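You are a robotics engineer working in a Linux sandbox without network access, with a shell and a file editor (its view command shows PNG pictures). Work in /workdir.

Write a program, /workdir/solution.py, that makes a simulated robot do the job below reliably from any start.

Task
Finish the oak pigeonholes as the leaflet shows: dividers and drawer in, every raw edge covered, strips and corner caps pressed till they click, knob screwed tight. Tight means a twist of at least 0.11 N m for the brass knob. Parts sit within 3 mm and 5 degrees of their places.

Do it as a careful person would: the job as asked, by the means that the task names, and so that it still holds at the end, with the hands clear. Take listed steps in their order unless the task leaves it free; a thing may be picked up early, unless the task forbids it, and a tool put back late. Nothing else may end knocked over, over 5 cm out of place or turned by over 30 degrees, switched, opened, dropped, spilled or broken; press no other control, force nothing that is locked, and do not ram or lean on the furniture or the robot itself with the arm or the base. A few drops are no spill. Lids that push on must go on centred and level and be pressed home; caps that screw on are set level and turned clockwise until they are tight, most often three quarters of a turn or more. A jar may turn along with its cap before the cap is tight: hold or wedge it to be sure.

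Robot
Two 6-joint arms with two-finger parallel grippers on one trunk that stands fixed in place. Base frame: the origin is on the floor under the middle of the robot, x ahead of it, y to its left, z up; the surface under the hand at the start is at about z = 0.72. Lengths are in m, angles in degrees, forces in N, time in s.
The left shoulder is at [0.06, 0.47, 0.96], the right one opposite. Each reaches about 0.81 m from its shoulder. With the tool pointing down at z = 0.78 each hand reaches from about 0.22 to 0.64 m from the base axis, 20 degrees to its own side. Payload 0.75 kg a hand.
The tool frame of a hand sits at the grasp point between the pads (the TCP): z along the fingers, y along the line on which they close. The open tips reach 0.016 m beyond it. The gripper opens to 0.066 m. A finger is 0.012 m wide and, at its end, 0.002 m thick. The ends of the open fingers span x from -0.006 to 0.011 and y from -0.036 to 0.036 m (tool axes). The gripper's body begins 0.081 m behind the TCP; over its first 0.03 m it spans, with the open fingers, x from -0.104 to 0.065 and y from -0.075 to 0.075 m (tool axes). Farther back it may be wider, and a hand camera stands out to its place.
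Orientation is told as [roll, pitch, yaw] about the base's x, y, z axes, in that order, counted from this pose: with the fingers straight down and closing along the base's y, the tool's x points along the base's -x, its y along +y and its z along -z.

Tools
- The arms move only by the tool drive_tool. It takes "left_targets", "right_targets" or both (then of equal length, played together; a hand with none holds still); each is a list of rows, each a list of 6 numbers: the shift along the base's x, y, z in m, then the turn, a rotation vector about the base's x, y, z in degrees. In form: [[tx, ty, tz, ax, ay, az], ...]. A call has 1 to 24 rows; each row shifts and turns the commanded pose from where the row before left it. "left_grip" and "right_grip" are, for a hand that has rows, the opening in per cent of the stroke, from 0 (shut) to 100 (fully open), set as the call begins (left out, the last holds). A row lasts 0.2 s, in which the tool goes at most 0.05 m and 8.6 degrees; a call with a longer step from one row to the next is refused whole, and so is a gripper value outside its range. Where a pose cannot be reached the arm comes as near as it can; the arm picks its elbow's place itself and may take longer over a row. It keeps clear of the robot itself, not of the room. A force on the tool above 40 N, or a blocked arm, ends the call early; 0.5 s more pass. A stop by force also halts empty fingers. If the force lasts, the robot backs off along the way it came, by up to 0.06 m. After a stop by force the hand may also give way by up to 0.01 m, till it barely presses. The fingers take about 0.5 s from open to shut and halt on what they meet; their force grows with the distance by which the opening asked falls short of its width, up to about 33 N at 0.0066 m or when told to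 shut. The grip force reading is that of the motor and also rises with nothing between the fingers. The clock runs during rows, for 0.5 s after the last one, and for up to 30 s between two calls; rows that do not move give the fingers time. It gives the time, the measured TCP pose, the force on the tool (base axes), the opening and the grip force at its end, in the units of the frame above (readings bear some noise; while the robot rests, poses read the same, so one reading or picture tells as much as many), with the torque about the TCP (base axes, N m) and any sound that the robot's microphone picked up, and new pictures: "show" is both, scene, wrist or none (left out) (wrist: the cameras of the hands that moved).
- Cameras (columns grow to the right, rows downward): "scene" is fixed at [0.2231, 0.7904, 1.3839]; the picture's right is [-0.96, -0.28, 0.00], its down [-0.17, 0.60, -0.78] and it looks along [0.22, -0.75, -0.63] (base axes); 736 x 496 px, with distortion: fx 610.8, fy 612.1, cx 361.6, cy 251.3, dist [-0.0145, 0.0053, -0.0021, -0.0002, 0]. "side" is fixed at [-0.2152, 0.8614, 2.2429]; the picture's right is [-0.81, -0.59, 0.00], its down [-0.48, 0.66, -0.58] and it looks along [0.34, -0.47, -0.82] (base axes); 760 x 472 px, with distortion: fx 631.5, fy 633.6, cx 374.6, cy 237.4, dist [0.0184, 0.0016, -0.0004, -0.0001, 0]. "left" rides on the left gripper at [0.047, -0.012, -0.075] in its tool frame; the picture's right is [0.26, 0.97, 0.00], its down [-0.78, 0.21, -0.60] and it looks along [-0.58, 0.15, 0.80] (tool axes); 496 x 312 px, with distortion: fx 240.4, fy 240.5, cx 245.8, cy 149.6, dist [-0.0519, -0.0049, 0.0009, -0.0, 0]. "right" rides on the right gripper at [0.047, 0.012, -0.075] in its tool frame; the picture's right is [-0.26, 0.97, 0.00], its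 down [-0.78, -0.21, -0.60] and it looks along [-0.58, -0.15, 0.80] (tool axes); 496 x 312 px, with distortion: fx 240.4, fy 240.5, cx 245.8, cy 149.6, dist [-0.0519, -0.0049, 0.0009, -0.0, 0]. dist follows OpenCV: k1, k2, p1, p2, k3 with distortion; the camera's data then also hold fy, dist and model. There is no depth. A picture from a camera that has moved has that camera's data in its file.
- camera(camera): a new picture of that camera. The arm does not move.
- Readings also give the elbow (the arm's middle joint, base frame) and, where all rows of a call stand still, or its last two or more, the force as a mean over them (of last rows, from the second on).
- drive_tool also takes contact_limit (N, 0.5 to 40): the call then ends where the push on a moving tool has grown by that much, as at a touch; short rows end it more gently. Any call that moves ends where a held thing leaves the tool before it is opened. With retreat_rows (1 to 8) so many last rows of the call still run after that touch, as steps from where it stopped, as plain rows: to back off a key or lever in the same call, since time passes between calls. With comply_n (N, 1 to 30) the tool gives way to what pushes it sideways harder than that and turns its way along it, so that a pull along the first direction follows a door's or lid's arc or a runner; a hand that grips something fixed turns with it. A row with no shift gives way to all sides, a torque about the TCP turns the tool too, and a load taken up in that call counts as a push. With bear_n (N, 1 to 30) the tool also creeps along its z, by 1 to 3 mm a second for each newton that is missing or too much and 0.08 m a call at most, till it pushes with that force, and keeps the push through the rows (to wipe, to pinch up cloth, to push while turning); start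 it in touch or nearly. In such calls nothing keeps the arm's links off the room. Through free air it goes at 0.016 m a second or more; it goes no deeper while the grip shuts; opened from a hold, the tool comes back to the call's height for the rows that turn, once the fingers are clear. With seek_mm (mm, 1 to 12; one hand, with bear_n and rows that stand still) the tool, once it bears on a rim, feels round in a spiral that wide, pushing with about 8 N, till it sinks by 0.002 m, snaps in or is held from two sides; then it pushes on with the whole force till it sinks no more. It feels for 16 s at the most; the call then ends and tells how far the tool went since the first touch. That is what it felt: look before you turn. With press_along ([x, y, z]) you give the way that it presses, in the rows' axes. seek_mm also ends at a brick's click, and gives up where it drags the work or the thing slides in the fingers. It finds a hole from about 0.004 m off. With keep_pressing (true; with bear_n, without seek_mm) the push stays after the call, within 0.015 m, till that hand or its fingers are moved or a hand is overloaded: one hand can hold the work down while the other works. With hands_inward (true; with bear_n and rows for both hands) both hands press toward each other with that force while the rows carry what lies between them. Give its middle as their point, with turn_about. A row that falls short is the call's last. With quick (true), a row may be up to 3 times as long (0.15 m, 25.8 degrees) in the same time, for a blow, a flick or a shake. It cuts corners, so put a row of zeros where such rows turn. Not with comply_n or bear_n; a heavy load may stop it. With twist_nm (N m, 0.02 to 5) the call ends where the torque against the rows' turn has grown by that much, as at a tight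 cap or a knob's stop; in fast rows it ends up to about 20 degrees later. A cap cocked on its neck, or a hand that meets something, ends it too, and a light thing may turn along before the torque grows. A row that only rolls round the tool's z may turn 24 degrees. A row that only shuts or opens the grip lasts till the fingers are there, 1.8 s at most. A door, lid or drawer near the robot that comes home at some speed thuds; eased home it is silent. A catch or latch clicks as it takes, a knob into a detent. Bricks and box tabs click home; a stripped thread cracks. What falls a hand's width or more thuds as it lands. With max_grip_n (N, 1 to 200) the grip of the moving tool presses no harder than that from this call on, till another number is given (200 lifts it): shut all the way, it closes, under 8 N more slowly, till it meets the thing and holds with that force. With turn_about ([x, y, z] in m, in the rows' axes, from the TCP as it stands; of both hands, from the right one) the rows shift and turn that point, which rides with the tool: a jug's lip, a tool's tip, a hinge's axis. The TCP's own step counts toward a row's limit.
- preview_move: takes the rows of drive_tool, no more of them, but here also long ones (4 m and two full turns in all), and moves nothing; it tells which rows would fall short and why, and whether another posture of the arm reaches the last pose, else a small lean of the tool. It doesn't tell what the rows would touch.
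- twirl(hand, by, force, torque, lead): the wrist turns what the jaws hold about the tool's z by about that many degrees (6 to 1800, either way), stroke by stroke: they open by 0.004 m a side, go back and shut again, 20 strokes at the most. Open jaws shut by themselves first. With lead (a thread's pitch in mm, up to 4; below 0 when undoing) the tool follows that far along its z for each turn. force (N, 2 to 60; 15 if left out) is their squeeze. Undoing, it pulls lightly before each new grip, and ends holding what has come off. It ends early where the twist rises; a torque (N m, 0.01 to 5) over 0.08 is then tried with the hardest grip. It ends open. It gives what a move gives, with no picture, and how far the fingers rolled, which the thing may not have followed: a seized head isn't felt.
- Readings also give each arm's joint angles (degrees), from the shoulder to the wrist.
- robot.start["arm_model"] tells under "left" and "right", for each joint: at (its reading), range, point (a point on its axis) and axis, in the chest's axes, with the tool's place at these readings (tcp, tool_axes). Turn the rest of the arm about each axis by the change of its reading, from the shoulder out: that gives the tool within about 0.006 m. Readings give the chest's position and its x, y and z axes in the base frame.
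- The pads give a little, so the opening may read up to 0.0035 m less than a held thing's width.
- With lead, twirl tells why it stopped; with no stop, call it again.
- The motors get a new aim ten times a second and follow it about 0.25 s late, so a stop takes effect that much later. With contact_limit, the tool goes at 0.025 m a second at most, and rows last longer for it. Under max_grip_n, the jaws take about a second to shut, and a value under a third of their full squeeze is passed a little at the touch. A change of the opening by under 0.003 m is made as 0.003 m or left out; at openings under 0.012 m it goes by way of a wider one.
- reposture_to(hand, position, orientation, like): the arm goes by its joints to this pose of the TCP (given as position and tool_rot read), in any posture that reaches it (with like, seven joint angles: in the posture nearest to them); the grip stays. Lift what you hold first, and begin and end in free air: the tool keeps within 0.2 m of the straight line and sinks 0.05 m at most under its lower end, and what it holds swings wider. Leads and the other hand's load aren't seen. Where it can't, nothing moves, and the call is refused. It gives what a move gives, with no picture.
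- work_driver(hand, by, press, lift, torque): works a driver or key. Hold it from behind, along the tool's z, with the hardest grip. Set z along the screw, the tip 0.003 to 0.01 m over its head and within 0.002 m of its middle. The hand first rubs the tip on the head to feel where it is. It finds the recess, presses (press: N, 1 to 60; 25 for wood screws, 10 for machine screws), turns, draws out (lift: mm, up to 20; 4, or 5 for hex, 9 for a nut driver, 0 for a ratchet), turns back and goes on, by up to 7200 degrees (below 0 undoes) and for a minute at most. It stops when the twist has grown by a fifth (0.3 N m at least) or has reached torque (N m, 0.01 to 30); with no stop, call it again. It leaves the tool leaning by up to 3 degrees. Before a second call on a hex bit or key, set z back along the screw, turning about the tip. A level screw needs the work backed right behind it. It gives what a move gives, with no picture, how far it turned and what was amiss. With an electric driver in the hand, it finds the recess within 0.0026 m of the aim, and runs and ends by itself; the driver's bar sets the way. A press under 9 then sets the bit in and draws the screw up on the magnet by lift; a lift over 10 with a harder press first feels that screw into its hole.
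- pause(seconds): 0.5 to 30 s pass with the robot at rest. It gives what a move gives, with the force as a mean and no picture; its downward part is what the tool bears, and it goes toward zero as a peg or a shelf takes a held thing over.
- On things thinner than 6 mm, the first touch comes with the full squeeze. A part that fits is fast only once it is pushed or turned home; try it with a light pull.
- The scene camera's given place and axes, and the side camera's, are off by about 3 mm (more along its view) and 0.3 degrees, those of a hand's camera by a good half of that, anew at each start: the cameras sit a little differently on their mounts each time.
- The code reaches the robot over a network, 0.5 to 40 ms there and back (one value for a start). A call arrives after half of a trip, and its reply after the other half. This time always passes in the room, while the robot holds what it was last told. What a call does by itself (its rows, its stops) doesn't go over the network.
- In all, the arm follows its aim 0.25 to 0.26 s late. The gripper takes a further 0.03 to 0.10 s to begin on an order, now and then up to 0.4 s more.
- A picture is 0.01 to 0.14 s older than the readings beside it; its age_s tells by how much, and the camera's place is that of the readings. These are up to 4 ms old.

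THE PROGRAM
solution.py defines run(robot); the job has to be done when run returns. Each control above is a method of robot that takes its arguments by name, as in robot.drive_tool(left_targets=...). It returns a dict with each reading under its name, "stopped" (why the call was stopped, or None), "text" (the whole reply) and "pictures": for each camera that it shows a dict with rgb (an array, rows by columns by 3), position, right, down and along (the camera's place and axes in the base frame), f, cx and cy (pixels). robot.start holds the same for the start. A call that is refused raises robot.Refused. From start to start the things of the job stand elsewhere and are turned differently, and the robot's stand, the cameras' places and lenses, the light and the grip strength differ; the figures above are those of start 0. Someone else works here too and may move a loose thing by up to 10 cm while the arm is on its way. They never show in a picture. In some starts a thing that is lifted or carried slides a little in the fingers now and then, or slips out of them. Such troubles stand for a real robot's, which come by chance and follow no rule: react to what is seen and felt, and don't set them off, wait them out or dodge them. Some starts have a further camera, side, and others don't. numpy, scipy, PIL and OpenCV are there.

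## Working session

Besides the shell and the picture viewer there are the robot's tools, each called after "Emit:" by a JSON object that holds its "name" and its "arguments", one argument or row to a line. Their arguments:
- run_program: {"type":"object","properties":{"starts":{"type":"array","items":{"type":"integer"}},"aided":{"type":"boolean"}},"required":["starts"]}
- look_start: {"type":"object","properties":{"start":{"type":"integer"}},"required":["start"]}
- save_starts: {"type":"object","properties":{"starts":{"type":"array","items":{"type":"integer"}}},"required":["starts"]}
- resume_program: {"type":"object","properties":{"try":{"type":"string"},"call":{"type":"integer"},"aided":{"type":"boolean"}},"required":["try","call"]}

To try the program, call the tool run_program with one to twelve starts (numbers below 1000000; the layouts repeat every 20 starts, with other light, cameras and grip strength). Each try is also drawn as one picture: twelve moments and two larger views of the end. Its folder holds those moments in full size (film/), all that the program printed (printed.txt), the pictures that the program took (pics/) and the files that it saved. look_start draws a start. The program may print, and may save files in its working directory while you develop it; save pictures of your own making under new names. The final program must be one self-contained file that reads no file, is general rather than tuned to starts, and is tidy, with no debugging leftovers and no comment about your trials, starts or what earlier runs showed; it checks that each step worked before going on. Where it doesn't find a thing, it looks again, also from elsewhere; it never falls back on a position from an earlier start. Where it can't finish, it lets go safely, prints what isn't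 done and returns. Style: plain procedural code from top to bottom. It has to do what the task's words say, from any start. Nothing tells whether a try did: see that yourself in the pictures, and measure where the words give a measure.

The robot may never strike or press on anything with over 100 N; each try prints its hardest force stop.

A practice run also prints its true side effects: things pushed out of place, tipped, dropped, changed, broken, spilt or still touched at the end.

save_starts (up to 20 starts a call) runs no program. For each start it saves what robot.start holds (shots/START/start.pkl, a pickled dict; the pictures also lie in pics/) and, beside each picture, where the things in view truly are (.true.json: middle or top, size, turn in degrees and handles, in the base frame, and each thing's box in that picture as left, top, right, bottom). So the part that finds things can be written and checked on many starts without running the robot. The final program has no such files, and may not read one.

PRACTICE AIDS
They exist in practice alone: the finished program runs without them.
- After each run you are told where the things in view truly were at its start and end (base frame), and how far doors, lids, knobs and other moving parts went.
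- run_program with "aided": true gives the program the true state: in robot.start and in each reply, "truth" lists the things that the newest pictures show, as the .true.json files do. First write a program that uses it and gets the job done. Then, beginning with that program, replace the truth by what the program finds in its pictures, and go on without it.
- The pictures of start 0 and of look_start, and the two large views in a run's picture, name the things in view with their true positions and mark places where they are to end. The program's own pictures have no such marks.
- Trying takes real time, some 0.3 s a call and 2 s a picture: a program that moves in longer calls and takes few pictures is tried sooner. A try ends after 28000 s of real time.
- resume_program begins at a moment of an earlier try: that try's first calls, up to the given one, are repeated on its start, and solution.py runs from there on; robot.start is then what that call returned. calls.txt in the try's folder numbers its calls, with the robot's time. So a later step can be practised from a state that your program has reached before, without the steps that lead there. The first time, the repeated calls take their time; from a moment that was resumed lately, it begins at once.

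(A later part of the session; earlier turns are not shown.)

```bash
cd /workdir; sed -n 400,800p src/h_job.py
```

```text
def off_middle(cell, part, plan):
    """How far the held part's foot lies off the middle of its hole, toward the leading corner, and its skew."""
    foot = pose(z=-part["foot"][2], yaw=plan["yaw"])
    off = to_step(inv(plan["seat"] @ foot) @ cell["bodies"][part["name"]][1] @ foot)
    return np.r_[off[:2] * plan["lead"], off[5]]


def enter(cell, arm, part, plan, shift):
    """Sets a corner of the tilted foot into the hole, slides it into the hole's corner and stands the part up."""
    short = shift - np.array(part["short"])
    move(cell, arm, entry_tool(arm, part, plan, *short, 20, 1, 1), stride=12)
    look(cell, arm, True)
    move(cell, arm, entry_tool(arm, part, plan, *short, 6 + 4 * (part["kind"] == "strip"), 1, 1), stride=5)
    for x, y, z, dip, roll, force in part["entry"]:
        where = short[0] if x is None else x, short[1] if y is None else y, z, dip, roll
        guide(cell, arm, part, plan, where, force, stride=1.5, turn=1.2)
    if part["kind"] == "strip":
        return rock_in(cell, arm, part, plan)
    NOTE("level", part["name"], depth_in(cell, part, plan))
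    if depth_in(cell, part, plan) < part["entered"][0]:
        return False
    lower(cell, arm, part, plan, min(part["loose"], 11), 3)
    look(cell, arm, True)
    NOTE("entered", part["name"], depth_in(cell, part, plan))
    return depth_in(cell, part, plan) > part["entered"][1]


def rock_in(cell, arm, part, plan):
    """Rocks the held strip across its slot, so that it drops in; tells whether the slot holds it from both sides."""
    for _ in range(3):
        play = 0.0
        for side in (1, -1):
            guide(cell, arm, part, plan, (1, 2.3 * side, -part["loose"]), (0.8, 1.2 * side, -3), stride=1.5)
            play += side * off_middle(cell, part, plan)[1]
        NOTE("rocked", part["name"], play, off_middle(cell, part, plan), depth_in(cell, part, plan))
        if play < 2.8 and depth_in(cell, part, plan) > 3.2:
            guide(cell, arm, part, plan, (0, 0, -part["loose"]), (0, 0, -2))
            return True
    return False


def lower(cell, arm, part, plan, goal, tries):
    """Lets the part down its hole to a depth; where it catches, it is eased up, looked at and led a little aside."""
    aside, caught = np.zeros(3), 0
    while caught < tries and depth_in(cell, part, plan) < goal - 1.5:
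        depth = depth_in(cell, part, plan)
        if caught and depth > 12:
            guide(cell, arm, part, plan, (0, 0.5, -max(depth - 4, 11)), (0, 0, 1.5))
            arm["cov"][BASE, BASE] += CARCASS_PLAY
            look(cell, arm, True)
            aside = np.array([0, 0.5, 0])
        # A long panel runs truest along the side that leads.
        detour = DETOURS[(caught + (part["size"][0] > 100 and 9 < depth < 20)) % len(DETOURS)]
        detour = np.multiply(detour, min(part["size"][1] / 16, part["loose"] / 12, 1))
        miss = np.clip(off_middle(cell, part, plan) - aside, (-2, -2, -0.5), (2, 2, 0.5))
        aside = detour - 0.5 * miss * (1, 1, part["loose"] > 20)
        aim = min(depth + (6 if depth < 24 or caught else 25), goal + 0.5)
        push = 1 if depth < 9 else 2 * (caught > 2 and depth > 24)
        guide(cell, arm, part, plan, (*aside[:2], -aim, 0, 0, aside[2]), (0, 0, -push), stride=5)
        caught = caught + 1 if depth_in(cell, part, plan) < depth + 0.4 * (aim - depth) else 0
    return caught < tries


def press_held(cell, arm, part, plan):
    """Presses the held part harder and harder until it clicks; tells whether it is well down in its hole."""
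    for force in (8, 12, 16) if part["kind"] == "cap" else (9, 14, 20):
        if "snap" not in cell["heard"]:
            guide(cell, arm, part, plan, (0, 0, -part["travel"]), (0, 0, -force))
    down = "snap" in cell["heard"] or depth_in(cell, part, plan) > part["travel"] - 2.5
    NOTE("pressed", part["name"], force, cell["heard"], off_middle(cell, part, plan), depth_in(cell, part, plan))
    guide(cell, arm, part, plan, (0, 0, -part["travel"]), (0, 0, 0))
    return down


def pressing_pose(arm, point):
    """The tool's pose with the edge of its fingertips on a point, leaning no more than the arm's reach demands."""
    way = -to_shoulder(arm, tool_at(point, 0))
    for lean in range(10, 50, 5):
        T = pose(*point, np.degrees(np.arctan2(way[1], way[0])), -lean) @ DOWN @ pose(*-TIP_EDGE)
        if np.linalg.norm(to_shoulder(arm, T)) < EASY_REACH:
            break
    return T


def press_home(cell, arm, part, seat):
    """Presses on the part's top with the shut fingers; tells whether it clicked or, if it has no catch, is down."""
    clicks = part["kind"] != "drawer"
    for along in {"strip": (0, 0.3, -0.3), "cap": (0,), "drawer": (0.15, -0.15)}[part["kind"]]:
        spot = pressing_pose(arm, apply(seat, (along * part["size"][0], 0, 0)))
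        travel(cell, arm, raised(spot, 22), grip=0)
        look(cell, arm, True)
        move(cell, arm, raised(spot, 3), stride=6)
        for force in (10, 15, 21, 27) if clicks else (3, 7, 12):
            bear(cell, arm, (spot, (0, 0, -force)), point=TIP_EDGE)
            NOTE("press", force, gap(tool_pose(arm), spot), cell["reply"][arm["hand"] + "_force"])
            home = "snap" in cell["heard"] if clicks else gap(tool_pose(arm), spot)[2] < 1.8
            if home:
                break
        bear(cell, arm, (raised(spot, 2), (0, 0, 0)), (raised(spot, 18), (0, 0, 0)), point=TIP_EDGE, stride=6)
        if home:
            return True
    return False


def leave(cell, arm, part, plan):
    """Opens the fingers and lifts the hand off the part."""
    widths = part["size"][1] + np.array([26, 18, OPEN_TO_LEAVE])
    others = without(cell["bodies"], part["name"])
    set_grip(cell, arm, next((width for width in widths if hand_is_clear(others, tool_pose(arm), width)), widths[-1]))
    arm["held"] = None
    place_body(cell, part["name"], raised(plan["seat"], (part["travel"] - part["loose"]) * (part["kind"] in SMALL)))
    move(cell, arm, raised(tool_pose(arm), plan["depth"] + 14), stride=10)


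def stand_down(cell, arm, part, plan):
    """Stands the held part on the board."""
    travel(cell, arm, raised(plan["seat"], 100) @ inv(arm["grasp"]))
    for height, stride in ((25, 15), (5, 6)):
        look(cell, arm)
        move(cell, arm, raised(plan["seat"], height) @ inv(arm["grasp"]), stride=stride)
    bear(cell, arm, (raised(plan["seat"], -1) @ inv(arm["grasp"]), (0, 0, -1)))
    leave(cell, arm, part, plan)
    cell["loose"].add(part["name"])


def seat_held(cell, arm, part, plan):
    """Takes the part that has entered its hole as far down as it is to go; tells whether it may be let go."""
    if part["loose"] > 20:
        if not lower(cell, arm, part, plan, part["loose"], 20) and depth_in(cell, part, plan) < part["loose"] - 5:
            raise Trouble(f"the {part['name']} sticks")
        for push in (2, 0) if part["kind"] == "divider" else (0,):
            guide(cell, arm, part, plan, (0, 0, -part["loose"]), (0, 0, -push))
    elif part["kind"] in CLICKING and plan["final"]:
        return press_held(cell, arm, part, plan) or part["kind"] == "strip"
    elif part["kind"] == "cap":
        guide(cell, arm, part, plan, (0, 0, -4.5), (0, 0, 0))
    return True


def insert(cell, arm, part, plan):
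    """Puts the held part into the plan's seat and leaves it there."""
    arm["cov"][BASE, BASE] += CARCASS_PLAY
    travel(cell, arm, travel_pose(cell, arm, entry_tool(arm, part, plan, 0, 0, 20, 1, 1)))
    look(cell, arm, True)
    for shift in SHIFTS:
        if enter(cell, arm, part, plan, shift) and seat_held(cell, arm, part, plan):
            return leave(cell, arm, part, plan)
        guide(cell, arm, part, plan, (0, 0, 15), (0, 0, 0), stride=4)
    raise Trouble(f"the {part['name']} doesn't go in")


def lay_down(cell, arm, part, lie):
    """Lays the held part on clear ground and looks afresh how it lies."""
    call_up(cell, arm["hand"])
    place = plan_lay_down(cell, arm, part, lie)
    if place is None:
        raise Trouble(f"there is no room to lay the {part['name']} down")
    NOTE("LAY DOWN", part["name"], to_step(place))
    stand_down(cell, arm, part, {"seat": place, "depth": 14})
    search(cell, part["name"])


def plan_legs(cell, part):
    """The plans by which a part is lifted and put in; a fallen one may have to be laid down elsewhere or dragged first."""
    start = cell["bodies"][part["name"]][1]
    plan = plan_carry(cell, part, start)
    if plan or not lies_fallen(cell, part["name"]):
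        return plan, plan
    return plan_hand_over(cell, part, start) or (next(lifting_plans(cell, part, start), None), None)


def take_home(cell, part, lifting, plan):
    """Lifts a part and puts it where the plan says; a small one that gives trouble is laid down for a new try."""
    arm, lie = call_up(cell, lifting["hand"]), cell["bodies"][part["name"]][1]
    try:
        if not take(cell, arm, part, lifting):
            return None
        if plan:
            if lifting is not plan:
                hand_over(cell, part, lifting, plan)
            cell["heard"] = ""
            (stand_down if plan["place"] is STAND else insert)(cell, cell["arms"][plan["hand"]], part, plan)
            return plan
    except Slipped:
        raise
    except Trouble as trouble:
        if part["kind"] not in SMALL:
            raise
        print(f"Trying anew, as {trouble}.")
    holder = next((one for one in cell["arms"].values() if one["held"]), None)
    if holder:
        lay_down(cell, holder, part, lie if holder is arm else plan["seat"])
    else:
        arm["failed"].append(lie @ inv(lifting["grasp"]))
    return None


def carry(cell, part):
    """Takes the part a leg of its way home; gives the plan by which it was put down, or None if it didn't get there."""
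    name, start = part["name"], cell["bodies"][part["name"]][1]
    lifting, plan = plan_legs(cell, part)
    dragging = not plan and lies_fallen(cell, name) and (not lifting or lifting["cost"] > 7) and plan_drag(cell, part)
    if dragging:
        NOTE("PLAN DRAG", name, dragging["hand"], dragging["dev"])
        return drag(cell, part, dragging)
    if not lifting:
        raise Trouble(f"no hand can take the {name} to its place")
    NOTE("PLAN", name, lifting["dev"], lifting["cost"], plan and plan["dev"], plan and plan["final"])
    try:
        return take_home(cell, part, lifting, plan)
    except Slipped as trouble:
        print(f"Searching, as {trouble}.")
    for arm in cell["arms"].values():
        arm["held"] = None
    if part["kind"] not in SMALL:
        place_body(cell, name, start)
    search(cell, name)
    return None


def fit_part(cell, part):
    """Takes a part home, by way of the other hand where one doesn't reach."""
    name = part["name"]
    for _ in range(8):
        plan = carry(cell, part)
        if not plan:
            continue
        arm = cell["arms"][plan["hand"]]
        if part["kind"] in CLICKING and "snap" in cell["heard"]:
            twin = next(other for other in cell["parts"].values() if other["home"] is plan["place"])
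            twin["home"], part["home"] = part["home"], twin["home"]
        elif not plan["final"] or part["kind"] in SMALL and not is_in_place(cell, arm, part):
            CHECK(cell, "staged " + name)
            continue
        elif part["kind"] in ("cap", "strip", "drawer") and not press_home(cell, arm, part, plan["seat"]):
            continue
        place_body(cell, name, plan["seat"])
        cell["loose"].discard(name)
        cell["fitted"].append(name)
        return
    raise Trouble(f"the {name} doesn't get home")


# ---------------------------------------------------------------- the knob

STROKE, KNOB_OPENING = 176.0, 38.0
FREE_TURN = 5.75 * 360
TIGHT_READING = 0.25


def roll(cell, arm, angle, pace, sink=0.0, **options):
    """Turns the last joint alone, with the aim lowered by some mm meanwhile; gives the angle turned and the reply."""
    start, before = arm["aim"], arm["joints"][5]
    aims = [raised(start, -sink) @ pose(yaw=yaw) for yaw in np.linspace(0, angle, int(np.ceil(abs(angle) / pace)) + 1)]
    reply = send(cell, arm, aims + [start @ pose(yaw=angle)], **options)
    return abs(arm["joints"][5] - before), reply


def nip_up(cell, arm):
    """Turns the gripped knob degree by degree; tells whether the twist rose to that of a tight knob."""
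    twists = []
    for _ in range(30):
        twists.append(roll(cell, arm, 1.0, 1.0)[1][arm["hand"] + "_ft_torque"][2])
        NOTE("nip", arm["joints"][5], twists[-1], cell["heard"])
        if twists[-1] > TIGHT_READING or np.sum(np.array(twists) > 0.8 * TIGHT_READING) > 7:
            return True
    return False


def tighten_knob(cell):
    """Turns the knob clockwise stroke by stroke, slowly toward the end of its thread, until it is tight."""
    home = cell["parts"]["knob"]["home"]

    def tool(yaw, height):
        return pose(*home[:2, 3], RIM + STRIP_HEAD + height, yaw) @ DOWN @ pose(z=-TIP[2])

    arm = call_up(cell, min(cell["arms"], key=lambda hand: np.linalg.norm(to_shoulder(cell["arms"][hand], home @ DOWN))))
    ahead = np.degrees(np.arctan2(*-to_shoulder(arm, tool(0, 0))[1::-1]))
    travel(cell, arm, tool(ahead, 45), grip=KNOB_OPENING + 8)
    look(cell, arm, True)
    move(cell, arm, tool(ahead + STROKE / 2, 45))
    total, tight = 0.0, False
    for _ in range(26):
        start = tool(ahead + STROKE / 2, max(12 - total / 600, 8.5))
        look(cell, arm, True)
        for _ in range(3):
            if np.any(np.abs(gap(start, tool_pose(arm))[:3]) > (1.3, 1.3, 3)):
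                move(cell, arm, start, stride=8)
        set_grip(cell, arm, 0)
        NOTE("knob gripped", total, arm["width"], gap(tool_pose(arm), start), cell["reply"][arm["hand"] + "_ft_torque"])
        if arm["width"] < 20:
            raise Trouble("the knob is not on the drawer")
        before, free = arm["joints"][5], FREE_TURN - total
        angle, pace, twist = (min(free, STROKE), 8, 0.15) if free > 20 else (STROKE - 30, 2, 0.08)
        turned, reply = roll(cell, arm, angle, pace, 3.0, twist_nm=twist)
        NOTE("knob turned", turned, arm["width"], gap(tool_pose(arm), start), cell["reply"][arm["hand"] + "_ft_torque"], reply["stopped"], cell["heard"])
        total += turned
        tight = bool(reply["stopped"]) and nip_up(cell, arm)
        set_grip(cell, arm, KNOB_OPENING)
        if tight:
            break
        roll(cell, arm, -abs(arm["joints"][5] - before), 8)
    move(cell, arm, raised(tool_pose(arm), 40), stride=10)
    move(cell, arm, tool(ahead, 45))
    view = look(cell, arm, True)
    if view:
        see_part(cell, arm, view, "knob", spread(0.6, 0.6, 3, 0.5, 0.5, 0.5))
    if not tight or cell["bodies"]["knob"][1][2, 3] > home[2, 3] + 4.5:
        raise Trouble("the knob doesn't screw down tight")


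# ---------------------------------------------------------------- the job

def find_start(cell):
    """Finds the kit with the fixed cameras, then each hand with its own."""
    pictures = {name: picture for name, picture in cell["reply"]["pictures"].items() if name not in cell["arms"]}
    for swing in (0, -30, 25, None):
        kits = (find_kit(cell["bodies"], picture) for picture in pictures.values())
        kit = next((kit for kit in kits if kit is not None), None)
        if kit is not None:
            break
        if swing is None:
            raise Trouble("the kit is nowhere to be seen")
        for arm in cell["arms"].values():
            move(cell, arm, forward(arm["geometry"], np.array([swing, 0, 85, 0, 85, swing]))[0])
        pictures = {name: cell["robot"].camera(camera=name)["pictures"][name] for name in pictures}
    for arm in cell["arms"].values():
        arm["base"] = inv(kit)
        move(cell, arm, PARKED[arm["hand"]])
    for (hand, arm), side in zip(cell["arms"].items(), (1, -1)):
        seen = 0
        for x, y, yaw in ((-120, 200, -30), (-90, 330, 0), (-130, 260, -15), (-60, 280, -50), (-90, 330, 0)):
            move(cell, arm, tool_at((x, side * y, 200), side * yaw))
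            seen += look(cell, arm) is not None
            if seen == 2:
                break
        else:
            raise Trouble(f"the {hand} hand's camera doesn't find the kit")


def let_go(cell, arm):
    """Frees a hand: a part that isn't in a hole is first set down on the board."""
    if arm["held"]:
        part = cell["parts"][arm["held"]]
        if apply(tool_pose(arm) @ arm["grasp"], (0, 0, -part["foot"][2]))[2] > RIM + 2:
            seats = (pose(*STAND[:2, 3], part["foot"][2], yaw) for yaw in (90, -90))
            seat = min(seats, key=lambda T: np.linalg.norm(to_shoulder(arm, T @ inv(arm["grasp"]))))
            return stand_down(cell, arm, part, {"seat": seat, "depth": part["depths"][0]})
    arm["held"] = None
    set_grip(cell, arm, arm["width"] + OPEN_TO_LEAVE)


def run(robot):
    parts = kit_parts()
    cell = {"robot": robot, "reply": robot.start, "heard": "", "parts": parts, "bodies": kit_bodies(parts),
            "fitted": [], "loose": {"drawer"}, "checked": set(), "arms": {hand: new_arm(robot.start, hand) for hand in PARKED}}
    for hand, arm in cell["arms"].items():
        calibrate_mount(arm, robot.start["pictures"][hand])
    try:
        find_start(cell)
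    except (Trouble, robot.Refused) as trouble:
        print(f"Nothing is done: {trouble}.")
        return
    try:
        for part in parts.values():
            fit_part(cell, part)
            CHECK(cell, part["name"])
        tighten_knob(cell)
        print("The pigeonholes are finished.")
    except (Trouble, robot.Refused) as trouble:
        missing = [name for name in parts if name not in cell["fitted"]]
        print(f"Stopped: {trouble}. Not done: {', '.join(missing + ['tightening the knob'])}.")
        CHECK(cell, "failed")
    for hand, arm in cell["arms"].items():
        try:
            let_go(cell, arm)
            travel(cell, arm, PARKED[hand])
        except (Trouble, robot.Refused) as trouble:
            print(f"The {hand} hand isn't clear: {trouble}.")
```

```bash
cd /workdir; cat src/f_move.py src/e_track.py dev/harness.py tmp/k4.py tmp/j1.py
```

```text
# ---------------------------------------------------------------- moving

JOINT_STRIDE = 13.0


def shifted(T, step):
    """The pose after a shift and a turn about its own origin, both in the parent's axes."""
    out = from_step(np.asarray(step, float))
    out[:3, :3] = out[:3, :3] @ T[:3, :3]
    out[:3, 3] += T[:3, 3]
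    return out


def between(start, end, stride, turn):
    """Poses along the straight way, at most a stride (mm) and a turn (degrees) apart."""
    way = gap(end, start)
    count = max(1, int(np.ceil(max(np.linalg.norm(way[:3]) / stride, np.linalg.norm(way[3:]) / turn))))
    return [shifted(start, way * (i + 1) / count) for i in range(count)]


def send(cell, arm, aims, **options):
    """Commands these poses (base frame) row by row; gives the reply."""
    rows, last = [], arm["aim"]
    for aim in aims:
        for T in between(last, aim, 49, 8.5):
            rows.append((gap(T, last) * (1e-3, 1e-3, 1e-3, 1, 1, 1)).tolist())
            last = T
    if "grip" in options:
        options[arm["hand"] + "_grip"] = float(np.clip(options.pop("grip") / 0.66, 0, 100))
    for first in range(0, len(rows), 24):
        reply = cell["robot"].drive_tool(**{arm["hand"] + "_targets": rows[first:first + 24]}, **options)
        take_readings(cell, reply)
        if reply["stopped"]:
            break
    arm["aim"] = last
    if reply["stopped"] or "out of reach" in reply["text"]:
        arm["slack"] = np.zeros(6)
        rest_aim(arm, 1.0)
    if arm["held"] and ("left the tool" in (reply["stopped"] or "") or arm["width"] < 1.0):
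        raise Slipped(f"the {arm['held']} slipped out of the {arm['hand']} hand")
    if reply["stopped"] and "twist_nm" not in options:
        raise Trouble(f"the {arm['hand']} hand was stopped: {reply['stopped']}")
    return reply


def rest_aim(arm, trust):
    """Draws the remembered aim toward the one that explains where the free arm has come to rest."""
    arm["aim"] = shifted(arm["aim"], trust * gap(aim_for(arm["geometry"], arm["joints"], arm["slack"]), arm["aim"]))


def joint_path(arm, targets, stride, turn, start=None):
    """Joint readings along straight lines through the targets, and the number of each one's target."""
    T = tool_pose(arm) if start is None else start
    path, legs = [joints_for(arm, T, arm["joints"])[0]], [0]
    low, high = arm["geometry"]["range"].T
    for leg, target in enumerate(targets):
        steps = between(T, target, stride, turn)
        for i, T in enumerate(steps):
            joints, miss = joints_for(arm, T, path[-1])
            straight = joints[2] < 22 or joints[4] < 11
            if miss > 0.1 or straight or np.any(joints < low + 2) or np.any(joints > high - 2):
                raise Trouble(f"the {arm['hand']} arm can't reach {np.round(target[:3, 3])}")
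            count = int(np.abs(joints - path[-1]).max() / JOINT_STRIDE) + 2
            path.extend(np.linspace(path[-1], joints, count)[1:])
            legs.extend(np.linspace(legs[-1], leg + (i + 1) / len(steps), count)[1:])
    return path, legs


def follow(cell, arm, path, forces, point, **options):
    """Leads the joints along a path in spite of droop and friction, while a point of the tool pushes with forces."""
    aims, last = [], path[0]
    for joints, force in zip(path[1:], forces[1:]):
        T, J, _ = forward(arm["geometry"], joints)
        force = force @ arm["base"][:3, :3]
        load = SOFTNESS * (np.degrees(force @ J[:3]) + np.cross(T[:3, :3] @ point, force) @ J[3:]) / 1000
        turning = np.abs(joints + load - last) > 0.06
        arm["slack"] = np.where(turning, np.sign(joints + load - last), arm["slack"])
        last = np.where(turning, joints + load, last)
        aims.append(aim_for(arm["geometry"], joints, arm["slack"], load))
    return send(cell, arm, aims + aims[-1:], **options)


def move(cell, arm, *targets, stride=35.0, turn=7.0, **options):
    """Takes the tool through free air by these true poses of the kit's frame."""
    path, _ = joint_path(arm, targets, stride, turn)
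    reply = follow(cell, arm, path, np.zeros((len(path), 3)), TIP, **options)
    rest_aim(arm, 0.6)
    arm["target"], arm["force"] = None, np.zeros(3)
    NOTE("move", arm["hand"], gap(tool_pose(arm), targets[-1]))
    return reply


def bear(cell, arm, *steps, point=TIP, stride=2.5, turn=1.0, **options):
    """Works in touch with things: each step is a pose to go toward and a force (N) to push with there."""
    targets, forces = zip(*steps)
    path, legs = joint_path(arm, targets, stride, turn, arm["target"])
    forces = np.array([arm["force"], *forces], float)
    forces = np.array([np.interp(legs, np.arange(len(forces)), column) for column in forces.T]).T
    arm["target"], arm["force"] = targets[-1], forces[-1]
    return follow(cell, arm, path, forces, point, **options)


def set_grip(cell, arm, width, **options):
    return send(cell, arm, [arm["aim"]], grip=width, **options)


def picture_from(cell, arm):
    reply = send(cell, arm, [arm["aim"]], show="wrist")
    return hand_view(arm, reply["pictures"][arm["hand"]])


def tool_at(point, yaw, lean=0.0):
    """The tool's pose with its fingertips at this point; a positive lean points them along the yaw's direction."""
    return pose(*point, yaw, -lean) @ DOWN @ pose(*-TIP)


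# ---------------------------------------------------------------- where the hands really are

BASE, OFFSETS, MOUNT, LOCAL = (slice(i, i + 6) for i in range(0, 24, 6))
LOCAL_SPREAD = spread(0.6, 0.6, 0.6, 0.14, 0.14, 0.14)
SLACKER = spread(1.6, 1, 2, 0.8, 4, 1.2)
FINGER_HULLS = [np.array([(-1.5, 0, 16), (8.3, 0, 16), (8.3, 2, 16), (-1.5, 2, 16), (-28, 7, -60), (-28, 30, -60),
                          (22, 6, -50), (22, 30, -50)], float),
                np.array([(x, y, z) for x, z in ((20, -44), (31, -52), (31, -66), (0, -66)) for y in (7, 30)], float)]
FINGER_LINES = np.array([[(-2.64, 0.22, 12), (-19.39, 4.78, -35)], [(9.03, 3.45, 12), (18.52, 23.6, -35)]])
TIP, TIP_EDGE = np.array([3.4, 0.0, 15.8]), np.array([8.5, 0.0, 15.8])


def new_arm(start, hand):
    """An arm's readings, and the errors that lie between them and its true pose in the kit's frame."""
    geometry, tool = arm_geometry(start, hand), read_tool(start, hand)
    joints = inverse(geometry, tool, np.array(start[hand + "_joint angles"])[JOINTS])[0]
    cov = spread(6, 6, 6, 0.4, 0.4, 0.4, 0.5, 0.7, 0.9, 2, 2, 1.5, 1.2, 1.2, 1.8, 0.2, 0.2, 0.2, 0, 0, 0, 0, 0, 0)
    cov[LOCAL, LOCAL] = LOCAL_SPREAD
    return {"hand": hand, "geometry": geometry, "joints": joints, "width": start[hand + "_grip_width"] * 1000,
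            "base": pose(), "offsets": np.zeros(6), "local": np.zeros(6), "cov": cov,
            "mount": inv(tool) @ read_picture(start["pictures"][hand])["stated"],
            "aim": forward(geometry, joints + droop(geometry, joints))[0], "slack": np.zeros(6),
            "target": None, "force": np.zeros(3), "held": None, "grasp": pose(), "grasped": pose(), "play": None,
            "failed": []}


def tool_pose(arm):
    return arm["base"] @ forward(arm["geometry"], arm["joints"] + arm["offsets"])[0] @ from_step(arm["local"])


def joints_for(arm, target, near):
    """The joint readings at which the tool truly has this pose, and by how much they miss it."""
    wanted = inv(arm["base"]) @ target @ inv(from_step(arm["local"]))
    joints, miss = inverse(arm["geometry"], wanted, near + arm["offsets"])
    return joints - arm["offsets"], miss


def take_readings(cell, reply):
    """Follows both arms to their new readings; what was learnt for one spot fades as a hand leaves it."""
    cell["reply"] = reply
    cell["heard"] += str(reply.get("heard") or "")
    for hand, arm in cell["arms"].items():
        tool = read_tool(reply, hand)
        moved = gap(tool, forward(arm["geometry"], arm["joints"])[0])
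        kept = np.exp(-np.linalg.norm(moved[:3]) / 250 - np.linalg.norm(moved[3:]) / 60 - 0.01)
        arm["joints"] = inverse(arm["geometry"], tool, np.array(reply[hand + "_joint angles"])[JOINTS])[0]
        arm["width"] = reply[hand + "_grip_width"] * 1000
        arm["local"] *= kept
        arm["cov"][LOCAL] *= kept
        arm["cov"][:, LOCAL] *= kept
        arm["cov"][LOCAL, LOCAL] += (1 - kept ** 2) * LOCAL_SPREAD
        if arm["held"]:
            place_body(cell, arm["held"], tool_pose(arm) @ arm["grasp"])


def place_body(cell, name, T):
    cell["bodies"][name] = (cell["bodies"][name][0], T)


def without(bodies, name):
    return {other: body for other, body in bodies.items() if other != name}


def camera_errors(arm):
    """How each of the arm's errors moves its camera, as a step in the camera's frame."""
    T, J, _ = forward(arm["geometry"], arm["joints"] + arm["offsets"])
    from_tool = step_map(inv(arm["mount"]))
    in_tool = np.r_[T[:3, :3].T @ J[:3], T[:3, :3].T @ J[3:]]
    return np.c_[step_map(inv(tool_pose(arm) @ arm["mount"])), from_tool @ in_tool, np.eye(6), from_tool]


def correct_arm(arm, H, step, info):
    """Spreads a measured step over the arm's errors (a Kalman update)."""
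    cov, prior = arm["cov"], H @ arm["cov"] @ H.T
    info = np.linalg.solve(np.eye(6) + info @ spread(0.15, 0.15, 0.15, 0.05, 0.05, 0.05), info)
    change = cov @ H.T @ np.linalg.solve(prior, step)
    cov -= cov @ H.T @ np.linalg.solve(np.eye(6) + info @ prior, info) @ H @ cov
    arm["cov"] = (cov + cov.T) / 2
    arm["base"] = from_step(change[BASE]) @ arm["base"]
    arm["offsets"] += change[OFFSETS]
    arm["mount"] = arm["mount"] @ from_step(change[MOUNT])
    arm["local"] += change[LOCAL]


def finger_points(arm, points, side):
    """Points of one finger in the camera's frame."""
    return apply(inv(arm["mount"]), (points + (0, arm["width"] / 2, 0)) * (1, side, 1))


def hand_view(arm, picture):
    """A hand camera's picture with its own fingers masked."""
    view = read_picture(picture)
    fingers = np.zeros(view["robot"].shape, np.uint8)
    for side in (-1, 1):
        for hull in FINGER_HULLS:
            mixes = np.linspace(hull[:, None], hull[None], 5).reshape(-1, 3)
            pixels = project(view, finger_points(arm, mixes, side))
            cv2.fillConvexPoly(fingers, cv2.convexHull(np.round(pixels).astype(np.int32)), 1)
    return {**view, "hand": arm["hand"], "robot": np.maximum(view["robot"], cv2.dilate(fingers, np.ones((3, 3), np.uint8)))}


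def calibrate_mount(arm, picture):
    """Finds how the camera sits on the hand from the outline of the fingers."""
    view = read_picture(picture)
    view["robot"][:] = 0
    for reach, tries in ((14, 60), (4, 0)):
        points, normals = [], []
        for side in (-1, 1):
            middle = project(view, finger_points(arm, FINGER_LINES.mean((0, 1)), side))
            for ends in FINGER_LINES:
                line = finger_points(arm, np.linspace(*ends, 30), side)
                pixels = project(view, line)
                normal = np.gradient(pixels, axis=0)[:, ::-1] * (1, -1)
                normal *= np.sign(normal[15] @ (pixels[15] - middle)) / np.hypot(*normal.T)[:, None]
                points.append(line)
                normals.append(normal)
        points = np.concatenate(points)
        edges = {"point": points, "pixel": project(view, points), "normal": np.concatenate(normals),
                 "before": np.full(len(points), ROBOT), "after": np.full(len(points), TABLE)}
        offsets, scores, _ = edge_candidates(view, edges, reach, 3)
        step, info = solve_edges(-edge_jacobian(view, edges, pose()), offsets, scores, np.zeros(6),
                                 arm["cov"][MOUNT, MOUNT], tries)
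        arm["mount"] = arm["mount"] @ from_step(step)
    correct_arm(arm, np.eye(24)[MOUNT], np.zeros(6), info / 4)


def locate_hand(cell, arm, view, wanted):
    """Corrects the arm's pose from a picture of things whose poses are known; tells whether they fitted."""
    H = camera_errors(arm)
    camera = tool_pose(arm) @ arm["mount"]
    step, info, fitted, shown = match(view, cell["bodies"], camera, wanted, camera, H @ arm["cov"] @ H.T, "camera")
    good = fitted > max(30, 0.45 * shown)
    if good:
        correct_arm(arm, H, step, info)
    NOTE("hand", arm["hand"], step, fitted, shown, "" if good else "BAD")
    return good


def fit_held(cell, arm, view, grasp, prior):
    """The grasp near a given one at which the held part fits a hand's view, and how many edge points fit and show."""
    tool, name, viewer = tool_pose(arm), arm["held"], cell["arms"][view["hand"]]
    place_body(cell, name, tool @ grasp)
    camera = tool_pose(viewer) @ viewer["mount"]
    step, _, fitted, shown = match(view, cell["bodies"], camera, [name], tool @ pose(*TIP), prior, "bodies")
    return pose(*TIP) @ from_step(step) @ pose(*-TIP) @ grasp, fitted, shown


def locate_held(cell, arm, view):
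    """Corrects where the held part sits in the fingers; it may have slid down or swung round in them."""
    down = -tool_pose(arm)[2, :3] * (1, 0, 1)
    slack = np.outer(np.r_[4 * down, 0, 0, 0], np.r_[4 * down, 0, 0, 0]) + arm["play"] * SLACKER
    near = fit_held(cell, arm, view, arm["grasped"], arm["play"])
    far = fit_held(cell, arm, view, arm["grasped"], slack)
    if max(near[1], far[1]) < 0.5 * near[2] and cell["parts"][arm["held"]]["depths"][0] > 12:
        starts = (pose(*TIP + fall * down, 0, swing) @ pose(*-TIP) for fall, swing in product(range(-7, 29, 7), (-10, 0, 10)))
        far = max((fit_held(cell, arm, view, start @ arm["grasped"], slack) for start in starts), key=lambda fit: fit[1])
    slid = far[1] > max(near[1] + np.clip(0.4 * far[2], 12, 22), 0.5 * far[2])
    NOTE("held", to_step(pose(*-TIP) @ near[0] @ inv(arm["grasped"]) @ pose(*TIP)), *near[1:], "| far", to_step(pose(*-TIP) @ far[0] @ inv(arm["grasped"]) @ pose(*TIP)), *far[1:], "SLID" if slid else "")
    if slid:
        arm["grasp"] = arm["grasped"] = far[0]
    elif near[1] > 0.35 * near[2]:
        arm["grasp"] = near[0]
    place_body(cell, arm["held"], tool_pose(arm) @ arm["grasp"])
# dev-only: logging proxy, checkpoints
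import pickle,time,copy,os,traceback
np.set_printoptions(precision=2,suppress=True,linewidth=250)
DEV={'n':0,'t0':time.time(),'log':False}
def NOTE(*a):
    if DEV['log']:
        with open('log.txt','a') as o: print(DEV['n'],*[round(float(x),2) if isinstance(x,float) else x for x in a],file=o)
class Proxy:
    def __init__(s,robot): s._r=robot; s.start=robot.start; s.Refused=robot.Refused; DEV['log']=True
    def __getattr__(s,name):
        f=getattr(s._r,name)
        def call(**k):
            r=f(**k); DEV['n']+=1
            ex=[l for l in r['text'].split('\n') if not l.startswith(('left_','right_','chest','clock','left joints','right joints','stops so far'))]
            if ex and name!='camera': NOTE('***',name,ex)
            DEV['last']=r
            with open('replies.pkl','ab') as o: pickle.dump((DEV['n'],name,k,r),o)
            return r
        return call
def slim(cell):
    return copy.deepcopy({k:v for k,v in cell.items() if k not in('robot','reply','bodies','parts')})|{'poses':{n:b[1].copy() for n,b in cell['bodies'].items()}}
def SNAP(cell,tag=''):
    if DEV['log']:
        with open('states.pkl','ab') as o: pickle.dump((DEV['n'],tag,slim(cell)),o)
def CHECK(cell,tag):
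    SNAP(cell,'CHECK '+tag); NOTE('== CHECK',tag,'clock',cell['reply']['clock'],'real',round(time.time()-DEV['t0']),'cpu',round(time.process_time()))
def stream(path):
    with open(path,'rb') as f:
        while True:
            try: yield pickle.load(f)
            except (EOFError,pickle.UnpicklingError): return
def fatten(s):
    parts=kit_parts(); B=kit_bodies(parts); cell=copy.deepcopy(s); poses=cell.pop('poses')
    cell.setdefault('checked',set()); [a.setdefault('failed',[]) for a in cell['arms'].values()]
    cell['parts']=parts; cell['bodies']={n:(B[n][0],poses[n]) for n in poses}
    return cell
def RESUME(robot,run,call):
    import glob
    d=sorted(glob.glob(f'/workdir/runs/{run}*'))[0]
    s=[s for n,t,s in stream(d+'/states.pkl') if n==call][-1]
    cell=fatten(s); cell['robot']=Proxy(robot); cell['reply']=robot.start; DEV['n']=call
    return cell
def FRESH(robot):
    parts = kit_parts()
    cell = {"robot": Proxy(robot), "reply": robot.start, "heard": "", "parts": parts, "bodies": kit_bodies(parts),
            "fitted": [], "loose": {"drawer"}, "checked": set(), "arms": {hand: new_arm(robot.start, hand) for hand in PARKED}}
    for hand, arm in cell["arms"].items():
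        calibrate_mount(arm, robot.start["pictures"][hand])
    find_start(cell); CHECK(cell,'start')
    return cell
def START(): return int(os.getcwd().split('start')[-1])
def JOB(cell,only=None,knob=True):
    try:
        for name,part in cell['parts'].items():
            if name not in cell['fitted'] and (only is None or name in only):
                fit_part(cell,part); CHECK(cell,name)
        if knob: tighten_knob(cell); CHECK(cell,'tight')
    except Exception:
        NOTE('FAILED',traceback.format_exc()); print(traceback.format_exc()[-300:]); CHECK(cell,'failed')
def DROP(cell,name,h,dx=0,dy=0,yaw=0,roll=0,pitch=0,fit=True):
    part=cell['parts'][name]
    try:
        plan=plan_carry(cell,part,cell['bodies'][name][1]) or next(lifting_plans(cell,part,cell['bodies'][name][1])); arm=call_up(cell,plan['hand'])
        try:
            if take(cell,arm,part,plan):
                T=raised(tool_pose(arm),h-20); move(cell,arm,T,shifted(T,(dx,dy,0,roll,pitch,yaw)))
                arm['held']=None; set_grip(cell,arm,66)
        except Slipped as e: NOTE('NATURAL SLIP'); arm['held']=None
        CHECK(cell,'dropped '+name)
        search(cell,name)
        if fit=='carry':
            for _ in range(6):
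                if carry(cell,part): break
            else: raise Trouble('six tries')
            cell['fitted'].append(name); cell['loose'].discard(name); look(cell,max(cell['arms'].values(),key=lambda a:np.linalg.norm(gap(PARKED[a['hand']],tool_pose(a))[:3])),True)
            CHECK(cell,'OK '+name); print('ok',name)
        elif fit: fit_part(cell,part); CHECK(cell,'OK '+name); print('ok',name)
    except Exception:
        NOTE('FAILED',traceback.format_exc()); print(name,traceback.format_exc()[-70:]); CHECK(cell,'failed '+name)
        for hand,arm in cell['arms'].items():
            try: arm['held']=None; set_grip(cell,arm,50); move(cell,arm,tool_pose(arm)@pose(z=-40)); travel(cell,arm,PARKED[hand])
            except Exception: NOTE('FAILED TO PARK',traceback.format_exc()); return False
    return True
def NO_DIVIDERS(cell):
    for n in list(cell['parts']):
        if n.endswith(('upright strip','divider strip')): del cell['parts'][n]
def REFIT(cell,name,look_first=True):
    try:
        if look_first: search(cell,name)
        fit_part(cell,cell['parts'][name]); CHECK(cell,'OK '+name); print('ok',name); return True
    except Exception:
        NOTE('FAILED',traceback.format_exc()); print(name,traceback.format_exc()[-200:]); CHECK(cell,'failed '+name)
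def SWAP(cell,a,b):
    a,b=cell['parts'][a],cell['parts'][b]; a['home'],b['home']=b['home'],a['home']
def run(robot):
    cell=FRESH(robot); r=np.random.default_rng(START()); P=cell['parts']; k=START()%12
    cap=['far right cap','knob','far left cap','near left cap','knob','near right cap'][(k+k//6)%6]
    s1=['far strip','near strip','left upright strip','near strip','far strip','right divider strip'][k%6]
    s2=['left wall strip','right wall strip','right upright strip','left divider strip','middle divider strip','left wall strip','right wall strip'][k%7]
    mate=[n for n in P if P[n]['size']==P[s2]['size'] and n not in(s1,s2)][0]
    if s1!='far strip': P[s1]['home']=pose(-102,0,98,90)
    P[s2]['home']=pose(0,142.45,98); P[mate]['home']=pose(0,-142.45,98)
    if cap=='knob': P[cap]['home']=pose(-102,-142.45,RIM+21.5)
    for n in list(P):
        if P[n]['kind']=='strip' and n not in(s1,s2,mate) and not(s1=='far strip' and n=='near strip'): del P[n]
    for name in r.permutation([cap,s1,s2]):
        name=str(name); h=r.uniform(80,130)
        if 'strip' not in name: ok=DROP(cell,name,h,r.uniform(0,10),r.uniform(-20,5),r.uniform(-20,20),r.uniform(-15,15),r.uniform(-10,10),'carry')
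        else: ok=DROP(cell,name,h,0,r.uniform(-8,18),r.uniform(-4,4),r.uniform(-15,15),r.uniform(-6,6),'carry')
        if not ok: break
job=run
def run(robot):
    job(Proxy(robot))
```

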